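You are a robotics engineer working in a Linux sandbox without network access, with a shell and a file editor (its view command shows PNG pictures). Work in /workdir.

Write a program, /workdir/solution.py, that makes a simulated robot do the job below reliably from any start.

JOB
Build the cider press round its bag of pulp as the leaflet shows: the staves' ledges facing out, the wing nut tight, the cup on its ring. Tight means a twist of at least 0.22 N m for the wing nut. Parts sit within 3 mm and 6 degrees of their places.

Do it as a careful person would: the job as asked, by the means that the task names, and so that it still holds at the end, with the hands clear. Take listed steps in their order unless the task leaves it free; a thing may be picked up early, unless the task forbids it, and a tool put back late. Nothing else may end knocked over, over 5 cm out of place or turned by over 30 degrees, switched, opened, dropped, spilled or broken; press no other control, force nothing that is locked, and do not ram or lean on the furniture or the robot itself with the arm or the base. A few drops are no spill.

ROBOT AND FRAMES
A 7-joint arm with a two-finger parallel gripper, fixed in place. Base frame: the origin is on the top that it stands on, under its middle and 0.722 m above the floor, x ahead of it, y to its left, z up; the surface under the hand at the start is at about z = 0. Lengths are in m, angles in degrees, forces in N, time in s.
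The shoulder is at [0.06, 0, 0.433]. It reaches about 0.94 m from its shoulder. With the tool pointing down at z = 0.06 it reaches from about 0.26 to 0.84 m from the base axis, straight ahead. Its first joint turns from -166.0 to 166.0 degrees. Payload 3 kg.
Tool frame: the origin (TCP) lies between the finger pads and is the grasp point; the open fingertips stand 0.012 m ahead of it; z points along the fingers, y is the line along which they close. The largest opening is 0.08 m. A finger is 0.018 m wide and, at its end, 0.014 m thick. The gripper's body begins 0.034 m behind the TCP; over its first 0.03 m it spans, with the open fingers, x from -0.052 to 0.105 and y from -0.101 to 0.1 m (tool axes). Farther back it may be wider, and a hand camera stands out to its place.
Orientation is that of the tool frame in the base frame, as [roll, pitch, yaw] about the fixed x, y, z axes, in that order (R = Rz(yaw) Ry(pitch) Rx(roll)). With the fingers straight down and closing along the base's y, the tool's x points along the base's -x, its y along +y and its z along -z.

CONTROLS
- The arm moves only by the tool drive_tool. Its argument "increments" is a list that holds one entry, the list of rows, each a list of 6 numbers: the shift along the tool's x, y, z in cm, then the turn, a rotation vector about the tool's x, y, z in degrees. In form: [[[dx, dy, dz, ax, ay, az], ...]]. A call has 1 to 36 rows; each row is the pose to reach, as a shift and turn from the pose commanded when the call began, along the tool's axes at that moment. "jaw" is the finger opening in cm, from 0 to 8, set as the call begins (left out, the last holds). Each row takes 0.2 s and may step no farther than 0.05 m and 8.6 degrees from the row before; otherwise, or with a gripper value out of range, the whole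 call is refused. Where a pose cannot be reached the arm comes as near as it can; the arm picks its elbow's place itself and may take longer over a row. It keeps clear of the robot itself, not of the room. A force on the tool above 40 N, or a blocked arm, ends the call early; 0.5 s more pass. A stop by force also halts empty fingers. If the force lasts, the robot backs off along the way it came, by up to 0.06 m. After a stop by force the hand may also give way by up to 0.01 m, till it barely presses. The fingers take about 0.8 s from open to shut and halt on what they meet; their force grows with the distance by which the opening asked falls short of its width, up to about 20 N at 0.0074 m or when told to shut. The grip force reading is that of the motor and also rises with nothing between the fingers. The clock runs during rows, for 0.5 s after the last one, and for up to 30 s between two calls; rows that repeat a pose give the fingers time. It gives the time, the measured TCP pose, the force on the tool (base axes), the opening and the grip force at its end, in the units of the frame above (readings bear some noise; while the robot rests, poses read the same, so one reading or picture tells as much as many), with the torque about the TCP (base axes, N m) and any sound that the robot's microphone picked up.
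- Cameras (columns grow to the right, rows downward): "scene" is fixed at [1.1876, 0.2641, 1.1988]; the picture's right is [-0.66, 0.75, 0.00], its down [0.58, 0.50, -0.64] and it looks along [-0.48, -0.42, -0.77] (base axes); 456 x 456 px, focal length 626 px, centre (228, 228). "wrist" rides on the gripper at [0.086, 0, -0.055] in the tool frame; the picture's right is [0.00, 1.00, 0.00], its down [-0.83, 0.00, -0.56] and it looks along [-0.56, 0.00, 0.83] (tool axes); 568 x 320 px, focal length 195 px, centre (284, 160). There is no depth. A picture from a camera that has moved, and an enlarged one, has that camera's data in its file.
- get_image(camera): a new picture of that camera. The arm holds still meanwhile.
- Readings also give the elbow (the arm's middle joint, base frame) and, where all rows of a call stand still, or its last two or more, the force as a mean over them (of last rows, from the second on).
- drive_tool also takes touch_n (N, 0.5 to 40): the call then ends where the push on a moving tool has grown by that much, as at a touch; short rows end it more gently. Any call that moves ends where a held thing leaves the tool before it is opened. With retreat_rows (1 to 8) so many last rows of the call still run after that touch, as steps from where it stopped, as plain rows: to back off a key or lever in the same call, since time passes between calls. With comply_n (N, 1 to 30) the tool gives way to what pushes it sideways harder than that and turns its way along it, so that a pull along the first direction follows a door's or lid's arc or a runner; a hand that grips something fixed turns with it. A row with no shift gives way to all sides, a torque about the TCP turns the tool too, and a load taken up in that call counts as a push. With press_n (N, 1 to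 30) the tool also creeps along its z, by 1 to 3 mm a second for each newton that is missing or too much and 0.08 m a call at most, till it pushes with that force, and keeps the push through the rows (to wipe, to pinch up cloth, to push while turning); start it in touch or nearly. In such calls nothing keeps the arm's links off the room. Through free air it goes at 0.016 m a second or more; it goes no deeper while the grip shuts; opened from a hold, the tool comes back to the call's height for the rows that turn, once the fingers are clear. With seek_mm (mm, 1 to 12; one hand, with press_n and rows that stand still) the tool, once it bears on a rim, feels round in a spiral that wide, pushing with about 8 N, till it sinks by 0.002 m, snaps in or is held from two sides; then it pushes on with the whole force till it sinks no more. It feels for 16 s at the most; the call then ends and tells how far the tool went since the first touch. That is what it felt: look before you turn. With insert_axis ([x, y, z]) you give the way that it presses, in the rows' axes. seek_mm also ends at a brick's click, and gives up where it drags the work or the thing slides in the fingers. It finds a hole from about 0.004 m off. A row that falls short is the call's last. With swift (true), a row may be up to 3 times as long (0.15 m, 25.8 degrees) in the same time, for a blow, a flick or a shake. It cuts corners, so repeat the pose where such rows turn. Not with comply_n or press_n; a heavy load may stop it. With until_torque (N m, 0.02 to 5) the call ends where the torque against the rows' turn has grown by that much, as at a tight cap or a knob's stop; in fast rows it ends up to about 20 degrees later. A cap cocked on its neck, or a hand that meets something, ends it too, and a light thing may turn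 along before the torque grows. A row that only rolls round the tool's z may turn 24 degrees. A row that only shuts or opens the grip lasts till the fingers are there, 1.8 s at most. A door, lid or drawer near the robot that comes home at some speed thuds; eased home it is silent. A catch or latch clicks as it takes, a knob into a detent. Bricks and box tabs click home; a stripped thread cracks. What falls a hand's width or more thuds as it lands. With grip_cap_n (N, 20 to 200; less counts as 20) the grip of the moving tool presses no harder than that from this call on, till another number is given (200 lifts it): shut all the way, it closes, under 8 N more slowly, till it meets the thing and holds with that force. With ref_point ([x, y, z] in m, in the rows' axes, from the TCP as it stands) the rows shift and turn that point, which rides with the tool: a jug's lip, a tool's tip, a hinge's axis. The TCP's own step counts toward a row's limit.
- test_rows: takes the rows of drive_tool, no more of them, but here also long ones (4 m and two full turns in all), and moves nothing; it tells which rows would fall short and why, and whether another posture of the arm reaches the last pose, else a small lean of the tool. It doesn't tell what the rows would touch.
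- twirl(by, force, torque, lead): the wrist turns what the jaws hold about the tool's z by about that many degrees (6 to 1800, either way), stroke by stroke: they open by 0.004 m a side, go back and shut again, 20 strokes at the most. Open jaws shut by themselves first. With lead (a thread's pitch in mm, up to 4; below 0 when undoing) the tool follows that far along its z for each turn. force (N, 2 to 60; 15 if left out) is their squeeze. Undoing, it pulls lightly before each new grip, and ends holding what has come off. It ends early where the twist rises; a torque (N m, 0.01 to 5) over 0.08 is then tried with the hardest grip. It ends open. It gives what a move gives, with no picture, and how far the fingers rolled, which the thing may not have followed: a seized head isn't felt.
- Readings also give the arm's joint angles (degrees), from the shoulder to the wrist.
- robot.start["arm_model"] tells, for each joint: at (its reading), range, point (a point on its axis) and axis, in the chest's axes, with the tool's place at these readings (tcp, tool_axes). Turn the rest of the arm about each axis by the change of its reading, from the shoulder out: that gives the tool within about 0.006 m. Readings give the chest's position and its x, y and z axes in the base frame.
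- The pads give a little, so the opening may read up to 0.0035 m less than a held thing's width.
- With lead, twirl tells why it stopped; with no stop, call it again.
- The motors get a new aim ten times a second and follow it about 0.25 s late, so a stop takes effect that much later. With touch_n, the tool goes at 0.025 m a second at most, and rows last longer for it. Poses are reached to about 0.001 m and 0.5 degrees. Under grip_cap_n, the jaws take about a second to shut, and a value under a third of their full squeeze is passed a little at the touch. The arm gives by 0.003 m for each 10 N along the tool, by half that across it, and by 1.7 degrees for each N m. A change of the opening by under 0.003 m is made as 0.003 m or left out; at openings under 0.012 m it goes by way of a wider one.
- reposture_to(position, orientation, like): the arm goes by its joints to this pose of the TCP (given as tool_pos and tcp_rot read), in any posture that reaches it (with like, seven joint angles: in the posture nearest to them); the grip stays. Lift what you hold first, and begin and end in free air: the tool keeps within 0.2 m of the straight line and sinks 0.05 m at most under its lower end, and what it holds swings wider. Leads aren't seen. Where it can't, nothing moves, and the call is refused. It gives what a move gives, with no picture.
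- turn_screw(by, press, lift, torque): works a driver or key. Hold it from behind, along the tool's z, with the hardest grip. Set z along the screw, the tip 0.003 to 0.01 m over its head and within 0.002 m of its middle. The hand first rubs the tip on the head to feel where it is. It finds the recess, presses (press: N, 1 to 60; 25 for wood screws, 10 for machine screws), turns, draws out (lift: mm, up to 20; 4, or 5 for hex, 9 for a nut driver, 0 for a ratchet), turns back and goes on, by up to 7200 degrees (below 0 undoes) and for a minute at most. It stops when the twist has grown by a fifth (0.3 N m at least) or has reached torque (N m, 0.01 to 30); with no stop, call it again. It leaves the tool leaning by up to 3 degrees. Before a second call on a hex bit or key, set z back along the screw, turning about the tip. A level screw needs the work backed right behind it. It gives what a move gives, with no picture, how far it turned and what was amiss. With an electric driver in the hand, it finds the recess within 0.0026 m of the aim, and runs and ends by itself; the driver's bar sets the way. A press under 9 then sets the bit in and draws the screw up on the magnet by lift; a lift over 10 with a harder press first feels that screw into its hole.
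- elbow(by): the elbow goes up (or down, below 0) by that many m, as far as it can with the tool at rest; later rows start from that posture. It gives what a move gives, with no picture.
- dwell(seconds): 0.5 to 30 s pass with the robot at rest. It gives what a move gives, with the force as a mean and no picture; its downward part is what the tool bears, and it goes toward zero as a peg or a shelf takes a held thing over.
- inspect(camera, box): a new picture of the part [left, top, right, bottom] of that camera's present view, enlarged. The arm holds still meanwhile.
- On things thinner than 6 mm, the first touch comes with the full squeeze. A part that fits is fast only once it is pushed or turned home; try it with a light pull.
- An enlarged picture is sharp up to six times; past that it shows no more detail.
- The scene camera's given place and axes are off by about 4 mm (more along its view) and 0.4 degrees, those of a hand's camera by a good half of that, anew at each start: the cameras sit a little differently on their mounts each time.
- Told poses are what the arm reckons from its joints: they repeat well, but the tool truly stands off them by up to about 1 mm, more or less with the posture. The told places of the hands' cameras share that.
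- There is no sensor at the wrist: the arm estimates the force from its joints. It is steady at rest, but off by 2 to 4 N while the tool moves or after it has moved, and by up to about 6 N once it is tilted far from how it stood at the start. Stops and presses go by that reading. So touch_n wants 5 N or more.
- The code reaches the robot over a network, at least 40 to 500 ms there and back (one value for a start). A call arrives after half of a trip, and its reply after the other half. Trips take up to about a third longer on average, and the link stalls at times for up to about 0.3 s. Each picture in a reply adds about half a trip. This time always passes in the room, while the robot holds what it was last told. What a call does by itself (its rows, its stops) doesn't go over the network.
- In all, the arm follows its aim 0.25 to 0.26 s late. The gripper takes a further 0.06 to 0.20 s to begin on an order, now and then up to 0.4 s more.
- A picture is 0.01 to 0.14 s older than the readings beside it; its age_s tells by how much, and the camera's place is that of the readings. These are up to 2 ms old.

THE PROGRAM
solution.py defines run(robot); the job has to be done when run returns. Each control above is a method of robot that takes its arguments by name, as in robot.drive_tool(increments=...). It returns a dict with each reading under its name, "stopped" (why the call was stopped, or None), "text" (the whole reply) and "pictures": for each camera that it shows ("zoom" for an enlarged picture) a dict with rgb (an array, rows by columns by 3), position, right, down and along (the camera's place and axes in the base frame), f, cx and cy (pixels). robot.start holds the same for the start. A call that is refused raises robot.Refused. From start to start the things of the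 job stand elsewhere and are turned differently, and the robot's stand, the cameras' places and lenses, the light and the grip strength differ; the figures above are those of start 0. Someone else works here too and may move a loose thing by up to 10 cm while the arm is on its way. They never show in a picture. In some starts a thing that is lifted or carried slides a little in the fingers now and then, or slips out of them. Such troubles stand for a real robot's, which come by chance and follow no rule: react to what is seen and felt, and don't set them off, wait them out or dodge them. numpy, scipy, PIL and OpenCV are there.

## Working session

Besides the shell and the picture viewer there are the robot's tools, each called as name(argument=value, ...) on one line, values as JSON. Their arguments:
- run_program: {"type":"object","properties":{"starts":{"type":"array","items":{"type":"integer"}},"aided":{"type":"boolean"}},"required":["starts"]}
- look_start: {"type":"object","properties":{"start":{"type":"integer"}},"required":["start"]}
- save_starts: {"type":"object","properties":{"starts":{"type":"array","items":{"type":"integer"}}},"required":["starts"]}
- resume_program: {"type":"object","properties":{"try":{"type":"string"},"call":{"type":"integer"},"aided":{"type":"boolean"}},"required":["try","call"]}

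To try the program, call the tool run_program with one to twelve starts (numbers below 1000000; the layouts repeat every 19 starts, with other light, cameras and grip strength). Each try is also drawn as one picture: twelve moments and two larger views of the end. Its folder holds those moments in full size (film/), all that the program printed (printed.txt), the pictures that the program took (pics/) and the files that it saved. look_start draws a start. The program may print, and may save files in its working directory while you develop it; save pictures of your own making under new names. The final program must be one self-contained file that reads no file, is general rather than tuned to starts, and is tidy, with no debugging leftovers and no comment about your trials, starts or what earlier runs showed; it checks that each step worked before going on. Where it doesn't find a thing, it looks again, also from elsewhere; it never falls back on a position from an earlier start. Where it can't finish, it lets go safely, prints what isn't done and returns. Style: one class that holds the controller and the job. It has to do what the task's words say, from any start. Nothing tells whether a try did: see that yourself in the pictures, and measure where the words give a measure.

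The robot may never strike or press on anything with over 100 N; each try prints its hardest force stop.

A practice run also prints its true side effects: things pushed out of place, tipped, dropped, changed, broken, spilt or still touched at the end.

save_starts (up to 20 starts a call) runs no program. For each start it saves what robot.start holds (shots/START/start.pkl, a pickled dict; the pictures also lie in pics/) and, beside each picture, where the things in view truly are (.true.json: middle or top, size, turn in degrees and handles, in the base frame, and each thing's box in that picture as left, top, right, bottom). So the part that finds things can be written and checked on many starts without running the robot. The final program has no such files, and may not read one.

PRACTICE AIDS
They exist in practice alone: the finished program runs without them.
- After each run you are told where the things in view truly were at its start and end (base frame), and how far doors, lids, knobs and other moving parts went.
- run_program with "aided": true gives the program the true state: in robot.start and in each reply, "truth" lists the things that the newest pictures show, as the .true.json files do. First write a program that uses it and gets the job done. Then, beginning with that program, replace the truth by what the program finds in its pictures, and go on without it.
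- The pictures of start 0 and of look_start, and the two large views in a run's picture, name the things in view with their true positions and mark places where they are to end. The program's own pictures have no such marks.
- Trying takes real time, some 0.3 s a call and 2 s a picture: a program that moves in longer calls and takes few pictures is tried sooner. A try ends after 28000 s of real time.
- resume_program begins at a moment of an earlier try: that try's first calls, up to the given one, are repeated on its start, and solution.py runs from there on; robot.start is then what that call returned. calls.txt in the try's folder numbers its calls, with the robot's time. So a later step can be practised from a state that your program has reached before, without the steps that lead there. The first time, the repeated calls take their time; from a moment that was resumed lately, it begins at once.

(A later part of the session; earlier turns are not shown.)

```bash
cd /workdir; ls dev tools; wc -l dev/p*.py solution.py; cat /tmp/plan_all.txt | tail -80
```

```text
dev:
__pycache__
base.py
build.py
cal_test.py
dbg.py
devlib.py
ed.py
p1_geom.py
p2_arm.py
p3_vision.py
p4_shapes.py
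p4b_grips.py
p5_find.py
p6_control.py
p7_plan.py
p8_job.py
resume.py
show_found.py
t_cases.py
t_drag.py
t_find.py
t_last4.py
t_map.py
t_mat.py
t_plan.py
t_seats.py
t_views.py
t_why.py
t_why2.py
x_drag.py
x_socket.py

tools:
mont.py
plan_all.sh
res.sh
   201 dev/p1_geom.py
    69 dev/p2_arm.py
   186 dev/p3_vision.py
   105 dev/p4_shapes.py
   140 dev/p4b_grips.py
   200 dev/p5_find.py
   283 dev/p6_control.py
   223 dev/p7_plan.py
   370 dev/p8_job.py
  1813 solution.py
  3590 total
0 39s st. st. st. st. st. st. st>>. st>. ho>. ha. ha>. bl. bl. di. wi. cu.
1 71s st. st. st. st. st. st>. st>. st>[r278,3]. ho. ha. ha>. bl. blP. di>. wi>. cu.
2 66s st. st[r120,2]. st. st. st[r206,2]. st. st>. st. ho. ha.{8} haP. bl. bl. di. wi[r43,3]>. cu.
3 55s st. st. st. st. st[r49,2]. st. st>. st>. ho. ha. ha. bl. blP. di. wi. cu.
4 53s st. st[r94,2]. st. st. st. st. st>. st>>. ho. ha. ha. blP. blP. di. wi. cu.
5 38s st. st. st. st. st>. st. st>. st>. ho. ha. ha. bl. blP. di. wi. cu.
6 51s st. st. st. st. st. st>. st>. st>. ho. ha. ha>. bl. blP. di. wi. cu.
7 36s st[r48,3]. st. st. st. st. st. st. st>>. ho. ha.{7} ha. bl. bl. di. wi>. cu.
8 45s st. st. st. st. st. st>. st>. st>. ho. ha. ha>. bl. bl>. di. wi. cu.
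9 59s st. st. st. st[r79,4]. st. st>. st>. st>>[NONE]. ho. ha. ha. blP. blPP>.{7} di. wi>. cu.
10 80s st. st. st. st. st. st>. st>>. stP>>. ho. ha[r57,2]. ha. bl>. blPPP. diP. wi. cu.
11 43s st. st. st. st. st. st>. st>. st>. ho. ha. ha. bl. blP. di. wi. cu.
12 87s st. st. st. st. st. st. st>. st>[r107,3]. ho. ha. ha.{7} bl. blP[r162,4]!0.6PP[r336,6]!0.6P[r272,5]P. di. wi. cu.
13 43s st. st. st. st. st. st. st[NONE]. st. ho. ha. haP>. bl. blP. di. wi. cuFAIL[0.29 0.01 0.01]
14 38s st. st. st. st. st>. st>. st>. st>>. ho. ha. ha. bl. bl. di. wi. cu.
15 59s st. st. st. st. st>. st>. st>. st>. ho. ha. ha>. bl. blP. di.(7) wi. cu.
16 48s st. st. st. st. st. st. st>. st>. ho. ha>. ha>. bl. bl. diP. wi. cu.
17 42s st. st. st. st. st>. st>. st>. st>>. ho. ha. ha>. bl. bl. di. wi. cu.
18 37s st. st. st. st. st. st. st>. st>>[r147,3]. ho. ha. ha. bl. bl. di. wi>. cu.
```

```bash
cd /workdir; cat dev/p8_job.py
```

```text
    # ------------------------------------------------------------ finding and measuring

    def calibrate(self, things, spreads, views, reaches):
        """Fits the things together with the place of the camera on its mount."""
        for reach in reaches:
            error = settle_poses(things, spreads, views, self.others(*things), reach * MM, leeway(3, 3, 0.3, 0.3), JITTER)
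            self.mount = self.mount @ twisted(np.eye(4), error)
            for view in views:
                view.pose = view.told @ self.mount

    def find_mat(self, views):
        guess = guess_mat(views)
        mats = [make_thing("mat", guess @ turn(Z, yaw)) for yaw in (0, 180)]
        for mat in mats:
            search_pose(mat, views, self.things, leeway(8, 0, 0, 1), self.random)
            for reach in (0.012, 0.007):
                settle_poses([mat], [leeway(6, 0, 0, 1)], views, self.things, reach, view_spread=leeway(2, 2, 0.2, 0.2))
        self.mat = max(mats, key=lambda mat: edge_support(mat, views, self.things)[0])
        self.things.append(self.mat)
        self.calibrate([self.mat], [leeway(4, 0, 0, 0.5)], views, (8, 5, 3))
        log("mat", self.mat.pose[:3, 3], bearing(self.mat.pose[:3, 0]), edge_support(self.mat, views, self.others(self.mat)), twist_between(np.eye(4), self.mount))

    def views_round(self, points, bearings, margin=0.01, distance=0.38):
        """Pictures of the points from several sides."""
        centre, views = points.mean(0), []
        for side in bearings:
            eyes = [centre + distance * unit(heading(side + aside) * slope + Z)
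                    for slope in (0.6, 0.4) for aside in (0, -25, 25)]
            if self.face(centre, eyes, [0, -0.3, -0.3, -0.3, -0.6, -0.6]):
                views.append(self.snap(points, margin))
        return views

    def table_cells(self):
        return lattice(self.mat.pose @ shift(0, 0.12), 0.66, 0.38, CELL)

    def take_stock(self):
        """Finds the mat, the stand and the parts, and calibrates the hand's camera on them."""
        self.move(shift(z=max(0, 0.38 - self.tool[2, 3])) @ self.aim)
        views = self.survey()
        self.find_mat(views)
        for attempt in range(3):
            counts = {name: count - sum(t.name == name for t in self.things) for name, (count, _) in PARTS.items()}
            wanted = {name: (count, PARTS[name][1]) for name, count in counts.items() if count}
            if wanted:
                views = self.survey(0.04) if attempt else views
                self.things += find_parts(wanted, views, self.table_cells(), self.things, self.mat, self.random)
        self.stand = next((t for t in self.things if t.name == "stand"), None)
        if not self.stand:
            raise Impasse("the stand was not found")
        near = self.views_round(carry(self.stand.pose, TRAY[:-1]), (0, 90, 180, 270))
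        self.calibrate([self.mat, self.stand], [leeway(2, 0, 0, 0.2), leeway(3, 2, 1, 1)], views + near, (5, 3, 2, 1.5))
        self.stand.lost = edge_support(self.stand, near, self.others(self.stand))[0] < LIKELY
        log("stand", show(self.stand.pose), edge_support(self.stand, near, self.others(self.stand)), twist_between(np.eye(4), self.mount))
        for thing in self.loose():
            refit(thing, views, self.things, leeway(1.5, 1, 1, 2), self.random)
        for thing in self.loose():
            self.tell_ends(thing)

    def tell_ends(self, thing):
        """Looks at a lying stave from its sides, to tell its tongue from its foot."""
        if thing.name == "stave" and abs(thing.pose[2, 2]) < 0.7:
            along = bearing(thing.pose[:3, 2])
            views = self.views_round(corners_of(thing), (along + 90, along - 90), distance=0.27)
            if views:
                self.confirm(thing, views, 1.0)

    def loose(self):
        return [t for t in self.others() if t.name in PARTS and t is not self.stand and not t.seat]

    def confirm(self, thing, views=None, bias=1.3):
        """Measures a loose part, by default from where the hand is, and notes if it is not there."""
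        views = views or [self.snap(corners_of(thing), 0.02)]
        fit = examine(thing, views, self.others(thing), self.mat, self.random, bias)
        log("  confirm", thing.name, show(fit.pose), "moved", gap(thing.pose, fit.pose), "support", fit.support, fit.evidence)
        log_view("confirm", views[0], [fit], self.others(thing))
        thing.lost = fit.support < LIKELY
        thing.pose = thing.pose if thing.lost else fit.pose

    def look_round(self, *skipped):
        """Checks in one wide picture that the loose parts near the hand are where they were."""
        view = self.snap()
        for thing in self.loose():
            near = np.linalg.norm(middle_of(thing) - self.tool[:3, 3]) < 0.3
            if near and not any(thing is t for t in skipped) and in_frame(view, corners_of(thing)).all():
                fit = refit(make_thing(thing.name, thing.pose), [view], self.others(thing), leeway(1.5, 0.3, 0.3, 2), self.random)
                log("    round", thing.name, thing.pose[:3, 3], gap(thing.pose, fit.pose), fit.support, fit.evidence)
                thing.lost = fit.evidence > 20 and fit.support < 0.15
                thing.pose = fit.pose if fit.evidence > 20 and fit.support > SURE else thing.pose

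    def put(self, thing, at):
        """Notes where a thing is; what sits on the stand goes with it."""
        for rider in self.things:
            if rider.seat and thing is self.stand:
                rider.pose = at @ inverse(thing.pose) @ rider.pose
        thing.pose = at

    def find_again(self, thing):
        """Looks for a lost thing round where it was, and then over the whole table."""
        known = [t for t in self.others(thing) if not t.lost and not (t.seat and thing is self.stand)]
        centre = pose(middle_of(thing) * (X + Y))
        for whole in (False, True, True):
            if whole:
                views, cells = self.survey(0.04), self.table_cells()
            else:
                views = self.views_round(carry(centre, lathe((130, 20), sides=8) * MM), range(45, 360, 90), thing.shape.radius)
                cells = lattice(centre, 0.18, 0.18, CELL)
            found = find_parts({thing.name: (1, PARTS[thing.name][1])}, views, cells, known, self.mat, self.random)
            log("  search", thing.name, whole, len(views), [(show(t.pose), t.support) for t in found])
            log_views("search", views, found, known)
            if found:
                self.put(thing, found[0].pose)
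                thing.lost = False
                self.tell_ends(thing)
                return
        raise Impasse(f"a {thing.name} is lost")

    def measure_stand(self, across=1.0):
        """Fits the stand, with all that is on it, to a picture from the arm's present posture."""
        view = self.snap(carry(self.stand.pose, TRAY))
        for wide in (across, 4):
            fit = refit(make_thing("stand", self.stand.pose), [view], [t for t in self.things if t is not self.stand],
                        leeway(wide, 0.7, 0.15, wide / 3), self.random)
            log("  stand moved", 1000 * twist_between(self.stand.pose, fit.pose), "support", fit.support, fit.evidence)
            if fit.support > 0.3 or fit.evidence < 25:
                log_view("stand", view, [fit], self.others(self.stand))
                self.put(self.stand, fit.pose)
                return
        log_view("stand", view, [fit], self.others(self.stand))
        self.stand.lost = True
        raise Mishap("the stand was not where it had been")

    def measure_held(self):
        """Measures how the part lies in the fingers; it must not have slid since this was last known."""
        part, before = self.held, self.hold
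        part.pose = self.tool @ before
        view, fits = self.snap(corners_of(part)), []
        for slide in (1.2, 4, 9, 9):
            at = view.tool @ before
            spread = leeway_in_hand(view.tool, at[:3, 3], slide, 1.5 * slide)
            fits.append(refit(make_thing(part.name, at), [view], self.others(), spread, self.random))
            if fits[-1].support > SURE:
                break
        fit = max(fits, key=lambda t: t.support + 0.05 * (t is fits[0]))
        log("  held", part.name, "change", 1000 * twist_between(inverse(self.hold), inverse(fit.pose) @ view.tool), "support", [t.support for t in fits], fit.evidence, self.width)
        log_view("held", view, [fit], self.others())
        part.pose, self.hold = fit.pose, inverse(view.tool) @ fit.pose
        if np.greater(gap(inverse(before), inverse(self.hold)), (0.003, 4)).any():
            raise Mishap(f"the {part.name} slid in the fingers")

    # ------------------------------------------------------------ taking and putting

    def feel(self, target, stride=0.001, force=6):
        """Moves gently toward the target till something is touched; how far short of it the tool stopped."""
        self.move(target, stride=stride, touch_n=force)
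        log("  feel", self.stopped, "short", 1000 * (self.tool[:3, 3] - target[:3, 3]), "force", self.force)
        return gap(self.tool, target)[0]

    def approach(self, thing, tool, opening, joints):
        """Brings the hand close to a pose at a loose part; that pose, as the part is then seen to lie."""
        planned = thing.pose
        self.jaws(opening)
        self.travel(joints)
        self.look_round(thing)
        for back in (0.04, 0.025):
            self.confirm(thing)
            if any(t.lost for t in self.things) or gap(planned, thing.pose)[1] > 20:
                raise Mishap("a part was not where it had been")
            target = thing.pose @ inverse(planned) @ tool
            if self.hand_room(target, opening, self.clutter(thing), 70) < 0.5 * MM:
                raise Mishap(f"the hand has too little room at a {thing.name}")
            self.above = target @ shift(z=-gap(self.above, target)[0])
            self.move(*[self.above] * (back > 0.03), target @ shift(z=-back), stride=0.015)
        return target

    def take(self, move):
        """Grips a part and lifts it."""
        thing, planned = move.thing, move.thing.pose
        tool = self.approach(thing, planned @ move.grip.pose, move.pick.opening, move.pick.joints[0])
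        thing.lost = True
        if self.feel(tool, 0.004, 8) > 0.003:
            raise Mishap(f"the fingers met something on their way to a {thing.name}")
        self.jaws(0)
        log("  gripped", self.width, move.grip.width, self.reply["grip_force"], self.force)
        if abs(self.width - move.grip.width + MM) > min(0.0035, 0.5 * move.grip.width):
            self.jaws(move.pick.opening)
            raise Mishap(f"the fingers did not close on a {thing.name} as they should")
        self.held, self.grip, self.hold = thing, move.grip, inverse(self.tool) @ thing.pose
        lift = [thing.pose @ inverse(planned) @ at @ inverse(self.hold) for at in move.pick.way[-2::-1]]
        thing.lost, self.above = False, lift[-1]
        self.move(*lift, stride=0.015)
        self.measure_held()

    def drag(self, move):
        """Drags a part over the ground with the fingertips pressed on its top."""
        thing = move.thing
        start = self.approach(thing, move.tools[0], move.opening, move.joints[0])
        thing.lost = True
        if self.feel(shift(z=-0.005) @ start, 0.002) > 0.009:
            raise Mishap(f"the fingers met something on their way to a {thing.name}")
        tools = [self.aim @ inverse(move.tools[0]) @ tool for tool in move.tools]
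        thing.pose, self.above = tools[-1] @ inverse(tools[0]) @ thing.pose, tools[-1] @ shift(z=-0.08)
        self.move(*tools[1:], stride=0.004, swing=3, press_n=10)
        log("  dragged", self.stopped, self.force)
        self.move(shift(z=0.006) @ self.aim, self.above)
        self.confirm(thing)

    def release(self, drop):
        """Lets go of the part and draws the hand back."""
        part, self.held = self.held, None
        part.pose, self.above = self.tool @ self.hold, self.aim @ shift(z=-drop.back)
        self.jaws(drop.opening)
        self.move(self.aim @ shift(z=-0.03), stride=0.006)
        self.move(self.above)

    def set_down(self, drop):
        """Stands the held part on a free spot."""
        part, way = self.held, drop.way
        self.move(*[at @ inverse(self.hold) for at in [*way[:-1], shift(z=0.02) @ way[-1]][:len(way)]], stride=0.015)
        self.feel(shift(z=0.004) @ way[-1] @ inverse(self.hold), 0.004, 8)
        self.feel(shift(z=-0.004) @ way[-1] @ inverse(self.hold), force=5)
        self.release(drop)
        self.confirm(part)

    def over(self, place):
        """The tool's pose that has the held part at a pose in the stand's frame."""
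        return self.stand.pose @ place @ inverse(self.hold)

    def line_up(self, place):
        """Brings the held part to a pose in the stand's frame, by what the camera sees of both."""
        for attempt in range(5):
            self.move(pose(RUN_UP) @ self.over(place), stride=0.012)
            self.move(self.over(place), stride=0.003, rest=1)
            self.measure_held()
            self.measure_stand()
            error = twist_between(self.stand.pose @ place, self.held.pose)
            log("  line up", 1000 * error[:3], np.degrees(error[3:]))
            if np.linalg.norm(error[:2]) < (0.5 + 0.1 * attempt) * MM and np.linalg.norm(error[3:]) < np.radians(1):
                return

    def insert(self, way):
        """Takes the held part down the way, given in the stand's frame, till it is felt to be home."""
        for attempt in range(5):
            self.line_up(pose(0.5 * MM * heading(120 * attempt) * (attempt > 1)) @ way[0])
            for place in way[1:-1]:
                self.feel(self.over(place), 0.003, 8)
            home = self.over(way[-1])
            self.feel(pose((self.aim - home)[:3, 3] * (X + Y) * (len(way) < 3) - 0.004 * Z) @ home, force=8)
            log("  seated?", 1000 * (self.tool[:3, 3] - home[:3, 3]))
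            if gap(self.tool, home)[0] < 0.003 or self.tool[2, 3] < home[2, 3]:
                return
            self.move(*map(self.over, way[-2::-1]), stride=0.005)
        raise Mishap(f"the {self.held.name} would not go home")

    def screw_on(self, way, drop):
        """Starts the nut on the spindle and turns it down, half a turn at a time, till it is tight."""
        nut = self.held
        self.move(self.aim @ turn(Z, (-185 - self.joints[6]) / 2), self.aim @ turn(Z, -185 - self.joints[6]), swing=8)
        self.above, yaw = self.aim, bearing((inverse(self.stand.pose) @ self.aim @ self.hold)[:3, 0])
        start, end = (pose(place[:3, 3]) @ turn(Z, yaw) for place in way)
        self.line_up(start)
        log_state(self)
        self.feel(shift(z=-0.01) @ self.over(end))
        for stroke in range(20):
            degrees = 180
            log("  stroke", stroke, "height", 1000 * (inverse(self.stand.pose) @ self.tool @ self.hold)[:3, 3], self.force, self.torque, self.joints)
            for part in range(4):
                self.move(self.aim @ turn(Z, degrees / 4), swing=5, press_n=5, until_torque=0.3)
                log("    turned", self.stopped, 1000 * (inverse(self.stand.pose) @ self.tool @ self.hold)[:3, 3], self.force, self.torque, self.joints[6], self.width)
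                if self.stopped:
                    break
            if self.stopped:
                break
            self.held = None
            self.jaws(drop.opening)
            self.aim = here = self.tool
            self.move(*[here @ shift(z=-0.026) @ turn(Z, -a) for a in (0, 90, 180)], swing=8)
            self.feel(here @ turn(Z, -180), 0.004, 8)
            self.jaws(0)
            self.held = nut
        self.held = nut
        self.release(drop)

    def check_seat(self, part, seat):
        """Measures the part where it was put, and notes whether it sits as it should."""
        self.measure_stand()
        view = self.snap(corners_of(part))
        fits = [refit(t, [view], self.others(part), leeway(1.5, 1, 1, 2), self.random)
                for t in likenesses(make_thing(part.name, part.pose))]
        fit = max(fits, key=lambda t: t.support * (1.5 if t is fits[0] else 1))
        log_view("seat", view, [fit], self.others(part))
        distance, degrees = misfit(self.stand.pose, seat, fit.pose)
        log("  in seat", show(inverse(self.stand.pose) @ fit.pose), distance, degrees, [t.support for t in fits], fit.evidence)
        part.pose, part.lost = fit.pose, fit.support < 0.15 and fit.evidence > 10
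        if part.lost or (distance > 0.0025 or degrees > 5) and seat.name != "wing nut":
            raise Mishap(f"a {part.name} does not sit as it should")
        part.seat = seat

    def deliver(self, goal, seat):
        """Puts the held part in its seat or, if that is not the goal or can't be done now, on a free spot."""
        part = self.held
        drop = self.plan_drop(goal, seat)
        log("  drop", "seat" if drop.goal.seat else "stage", "caution", self.caution, "room", drop.room, drop.joints[1].round())
        self.travel(drop.joints[-1])
        self.measure_held()
        if not drop.goal.seat:
            self.set_down(drop)
            return
        way = [inverse(self.stand.pose) @ at for at in drop.way]
        self.measure_stand(1.5)
        self.move(self.over(way[0]))
        if seat.name == "wing nut":
            self.screw_on(way[1:], drop)
        else:
            self.insert(way[1:])
            self.release(drop)
        self.check_seat(part, seat)

    # ------------------------------------------------------------ the job

    def recover(self):
        """Takes the hand back into free air and finds again whatever was lost from sight or from the fingers."""
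        if self.held:
            self.jaws(0)
        if self.above is not None and gap(self.aim, self.above)[0] > 0.002:
            self.move(self.above, stride=0.01, touch_n=15)
        for thing in self.others():
            if thing.lost:
                self.find_again(thing)

    def fill(self, seat):
        """Brings a part to that seat, in as many moves and attempts as it takes."""
        move, self.failed, setbacks = None, [], 0
        for _ in range(16):
            try:
                self.recover()
                if not self.held:
                    things = sorted((t for t in self.loose() if t.name == seat.name),
                                    key=lambda t: (not (move and t is move.thing), -np.linalg.norm(t.pose[:2, 3])))
                    move, setbacks = self.plan(things, seat), 0
                    log_move(self, move, seat)
                    self.take(move) if move.goal else self.drag(move)
                if self.held:
                    self.deliver(move.goal if setbacks < 3 else None, seat)
                if move.thing.seat:
                    return
            except Mishap as mishap:
                print(f"Setback: {mishap}.")
                setbacks += 1
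                if move and move.goal and not self.held and not move.thing.lost:
                    self.failed.append(move.grip)
        raise Impasse(f"no {seat.name} could be brought to its place")

    def build(self):
        self.take_stock()
        for seat in LEAFLET:
            if any(t.seat is seat for t in self.things):
                continue
            self.fill(seat)
            log_state(self)


def run(robot):
    job = CiderPress(robot)
    try:
        job.build()
    except Impasse as e:
        print("IMPASSE", e)
    finally:
        log_state(job)
```

```bash
cd /workdir; cat dev/p7_plan.py
```

```text
    # ------------------------------------------------------------ choosing grips

    def station(self, name, ways, grip, clutter, seated):
        """How the hand can serve a part at the end of one of its ways: come or go open, go or come loaded."""
        tool = ways[0][-1] @ grip.pose
        if tool[2, 2] > -0.45 or not clears_part(name, grip):
            return None
        least, options = self.caution * (1.3 if seated else 2.5) * MM, []
        for play in (0.002, 0.004) if seated else (0.0035, 0.006, 0.01):
            opening = min(grip.width + 2 * play, 0.08)
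            room = self.hand_room(tool, opening, clutter, 70)
            if room < least:
                break
            options.append((0.006 / room + (0.002 if seated else 0.006) / play, opening, room))
        if not options or not len(self.postures(tool)):
            return None
        cost, opening, room = min(options)
        cost += 2 * (1 + tool[2, 2]) + 2 * (seated and name == "stave" and grip.pose[0, 0] < 0)
        for rank, way in enumerate(ways):
            parts = [twisted(a, twist_between(a, b) * share) for a, b in zip(way, way[1:]) for share in (0, 0.4, 0.7, 0.9)]
            if any(self.hand_room(at @ grip.pose, grip.width, clutter) < least for at in parts):
                continue
            if name != "cup" and seated or self.lifts_clear(name, parts, way[-1], clutter):
                for back in (0.1, 0.06):
                    joints = self.reach(clutter, tool @ shift(z=-back), tool, *[at @ grip.pose for at in way[-2::-1]])
                    if joints is not None:
                        cost += self.strain(joints).max() + 0.3 * rank + 5 * (0.1 - back)
                        return Record(way=way, opening=opening, room=room, back=back, joints=joints, cost=cost)
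        return None

    def reach(self, clutter, *tools):
        """The easiest postures that take the tool through those poses, from the first in free air."""
        if self.air(tools[0][None], clutter)[0] > 0.01 * self.caution - 0.014:
            joints = self.postures(*tools)
            for row in joints[:len(joints) * 3 // 4 + 1:len(joints) // 16 + 1]:
                if self.arm_room(row, clutter).min() > 0.01 * self.caution:
                    return row
        return None

    def lifts_clear(self, name, poses, rest, clutter):
        least = min(clearance(SHAPES[name], rest, clutter) - MM, 0.004)
        return all(clearance(SHAPES[name], at, clutter) >= least for at in poses)

    def ways_to(self, at, grip):
        """Ways by which a loose part can come down to that pose, or be lifted from it."""
        back = -(at @ grip.pose)[:3, 2] * (X + Y)
        raised = [[shift(z=height) @ at, at] for height in (0.13, 0.07)]
        return raised + [[pose(0.1 * back + 0.09 * Z) @ at, pose(0.05 * back + 0.012 * Z) @ at, shift(z=0.008) @ at, at]]

    def served(self, name, site, grip, clutter):
        key = (site.pose @ grip.pose + 1).round(4).tobytes()
        if key not in site.stations:
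            site.stations[key] = self.station(name, site.ways or self.ways_to(site.pose, grip), grip, clutter, bool(site.seat))
        return site.stations[key]

    def best_move(self, name, start, goals, clutter):
        """The best grip and ways to take a part from its start to one of the goals."""
        best, tried = None, 0
        for grip in grips_for(name):
            if best and (tried > 30 or grip.cost + 2 > best.cost):
                break
            if goals[0].seat and not grip.final or any(grip is other for other in self.failed):
                continue
            pick = self.served(name, start, grip, clutter)
            for goal in goals if pick else ():
                if best and grip.cost + pick.cost + 0.9 > best.cost:
                    break
                drop = self.served(name, goal, grip, clutter)
                if drop and (not best or grip.cost + pick.cost + drop.cost < best.cost):
                    best = Record(grip=grip, pick=pick, drop=drop, goal=goal, cost=grip.cost + pick.cost + drop.cost)
            tried += bool(pick and best)
        return best

    def chain(self, name, start, levels, clutter):
        """The first of the moves that take a part through one site of each level, with the cost of the worst."""
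        stages = levels[0]
        while stages:
            move = self.best_move(name, start, stages, clutter)
            if not move or len(levels) == 1:
                return move
            after = self.chain(name, move.goal, levels[1:], clutter)
            if after and after.pick.cost < 5:
                move.cost = max(move.cost, after.cost)
                return move
            stages = [stage for stage in stages if stage.stations is not move.goal.stations]
        return None

    def free_spot(self, thing, clutter):
        """A level, handy place with room all round, to set a part down and grip it anew."""
        spots = lattice(self.mat.pose @ shift(0, 0.07), 0.45, 0.3, 0.02).reshape(-1, 3)
        border = 0.1 if thing.name == "hoop" else 0.06
        spots = spots[ground(self.mat, spots, border) == ground(self.mat, spots, -border)]
        spots[:, 2] = ground(self.mat, spots)
        room = np.minimum(cKDTree(clutter.marks[:2].T).query(spots[:, :2])[0], 0.15)
        reach = np.linalg.norm((spots - SHOULDER)[:, :2], axis=1)
        return spots[np.argmax(room - 3 * (reach - 0.52) ** 2 + self.random.normal(0, 0.004, len(spots)))]

    def stages(self, thing, seat, spot, attitude):
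        """Sites for the part at that spot, at all turns."""
        rest, stations = resting(thing.shape, attitude), {}
        if thing.name in ROUND and abs(attitude[2, 2]) > 0.7:
            return [site(pose(spot) @ rest @ twin, stations=stations) for twin in seat.twins]
        return [site(pose(spot) @ turn(Z, yaw) @ rest) for yaw in range(0, 360, 30)]

    def seats(self, seat):
        """Sites for a part in its seat, each way round that it fits."""
        stand, stations = self.stand.pose, {}
        return [site(stand @ seat.pose @ twin, [[stand @ at @ twin for at in way] for way in seat.ways], seat, stations)
                for twin in seat.twins]

    def plan_drop(self, goal, seat):
        """How to put the part down as it lies in the fingers: at the goal if that can be done, else on a free spot."""
        part, clutter = self.held, self.clutter()
        grip = Record(pose=inverse(self.hold), width=self.grip.width, clear=True)
        choices = [self.seats(seat) if goal.seat else [site(goal.pose)]] if goal else []
        for attitude in (UPRIGHT, squared(part.pose)) * 3:
            choices.append(self.stages(part, seat, self.free_spot(part, clutter), attitude))
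        for sites, self.caution in product(choices, (1.0, 0.6, 0.3)):
            drops = [Record(**vars(drop), goal=place) for place in sites
                     for drop in [self.station(part.name, place.ways or self.ways_to(place.pose, grip), grip, clutter,
                                               bool(place.seat))] if drop]
            for drop in sorted(drops, key=lambda d: d.cost + np.abs(d.joints[-1] - self.joints).max() / 300)[:2]:
                if self.route(self.joints, drop.joints[-1], clutter):
                    return drop
        raise Impasse(f"there is nowhere to put the {part.name} down")

    def plan(self, things, seat):
        """The next move toward filling the seat, and the part that it is for.

        A part goes straight to the seat if it can, else by way of a free spot, else it is first dragged clear.
        """
        name = seat.name
        for self.caution in (1.0, 0.6, 0.3):
            seats, clutter = self.seats(seat), self.clutter(*things)
            easiest = min((grip.cost + drop.cost for grip in grips_for(name) if grip.final for goal in seats[:6]
                           for drop in [self.served(name, goal, grip, clutter)] if drop), default=None)
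            if easiest is None:
                continue
            starts = [(thing, site(thing.pose), self.clutter(thing)) for thing in things]
            options = []
            for depth in (0, 1, 1, 2):
                for thing, start, clutter in starts:
                    spot, attitudes = self.free_spot(thing, clutter), [squared(thing.pose), UPRIGHT][2 - depth:]
                    levels = [self.stages(thing, seat, spot, attitude) for attitude in attitudes]
                    move = self.chain(name, start, [*levels, seats], clutter)
                    if move:
                        move.thing, move.cost = thing, move.cost + 2.5 * depth
                        options.append(move)
                        if move.cost < easiest + 5 + 2.5 * depth:
                            return min(options, key=lambda option: option.cost)
            if options:
                return min(options, key=lambda option: option.cost)
            for thing, _, clutter in starts:
                move = self.plan_drag(thing, clutter)
                if move:
                    return move
        raise Impasse(f"there is no way to bring a {name} to its place")

    def cramp(self, name, at, clutter):
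        """A rough measure of how much stands in the way of the plainest grips on a part at that pose."""
        grips = [grip for grip in grips_for(name) if at[2, :3] @ grip.pose[:3, 2] < -0.85]
        counts = [np.sum(gaps_to(hand_shape(round(grip.width / MM) + 8, 70), at @ grip.pose, clutter.marks) < 0.008)
                  for grip in grips[::len(grips) // 14 + 1]]
        return np.sqrt(min(counts)) + 40 * max(0.28 - np.linalg.norm((at[:3, 3] - SHOULDER)[:2]), 0)

    def slides(self, name, at, clutter):
        """The free ways for a part over the ground, as lists of motions, each with whether it turns."""
        middle, corners = carry(at, SHAPES[name].centre), SHAPES[name].corners
        level = ground(self.mat, middle)
        for toward, speed, twist in product(range(0, 360, 30), (0.015, 0.005), (0,) if name in ROUND else (0, -12, 12)):
            motions = []
            for k in range(9 if twist or speed > 0.01 else 0):
                motion = pose(middle + k * speed * heading(toward)) @ turn(Z, k * twist) @ pose(-middle)
                if (ground(self.mat, carry(motion, middle), -0.01) < level * (k > 0)
                        or ground(self.mat, carry(motion @ at, corners)).max() > ground(self.mat, carry(at, corners)).max()
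                        or not self.lifts_clear(name, [motion @ at], at, clutter)):
                    break
                motions.append(motion)
            yield motions, bool(twist)

    def drags(self, name, at, clutter):
        """The drags that the arm can make, each with the best hold for it."""
        holds = []
        for tool, opening, firm in presses(name, at, int(1000 / self.caution ** 2), self.random):
            room = self.hand_room(tool, opening, clutter, 70)
            joints = self.reach(clutter, tool @ shift(z=-0.08), tool) if room > 0.004 * self.caution and len(holds) < 150 else None
            if joints is not None:
                holds.append((0.01 / room + self.strain(joints).max() + 3 * (1 + tool[2, 2]) - firm, tool, opening, firm))
        holds.sort(key=lambda hold: hold[0])
        for motions, turns in self.slides(name, at, clutter):
            done = 1
            for _, tool, opening, _ in [hold for hold in holds if hold[3] or not turns][:25]:
                tools = list(takewhile(lambda t: self.hand_room(t, opening, clutter, 70) > 0.004 * self.caution,
                                       (motion @ tool for motion in motions)))
                joints = None
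                while len(tools) > done and joints is None:
                    joints = self.reach(clutter, tool @ shift(z=-0.08), tool, tools[len(tools) // 2], tools[-1])
                    tools = tools[:-2] if joints is None else tools
                for k in range(done, len(tools)):
                    yield Record(goal=None, tools=tools[:k + 1], opening=opening, end=motions[k] @ at, joints=joints)
                done = max(done, len(tools))
                if done >= len(motions):
                    break

    def plan_drag(self, thing, clutter):
        """The first of the drags that bring a cramped part to where it can be gripped."""
        name, untried = thing.name, [(0, thing.pose, None)]
        for _ in range(5):
            if not untried:
                break
            _, at, first = untried.pop(0)
            options = [(self.cramp(name, drag.end, clutter) + 0.2 * len(drag.tools)
                        + on_brink(make_thing(name, drag.end), self.mat), drag.end, first or drag)
                       for drag in self.drags(name, at, clutter)]
            for _, end, drag in sorted(options, key=lambda option: option[0])[:25]:
                picks = (self.served(name, site(end), grip, clutter) for grip in grips_for(name)[::3])
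                if any(pick and pick.cost < 4 / self.caution for pick in picks):
                    drag.thing = thing
                    return drag
            untried = sorted([option for option in untried + options if np.greater(gap(option[1], at), (0.025, 20)).any()],
                             key=lambda option: option[0])
        return None
```

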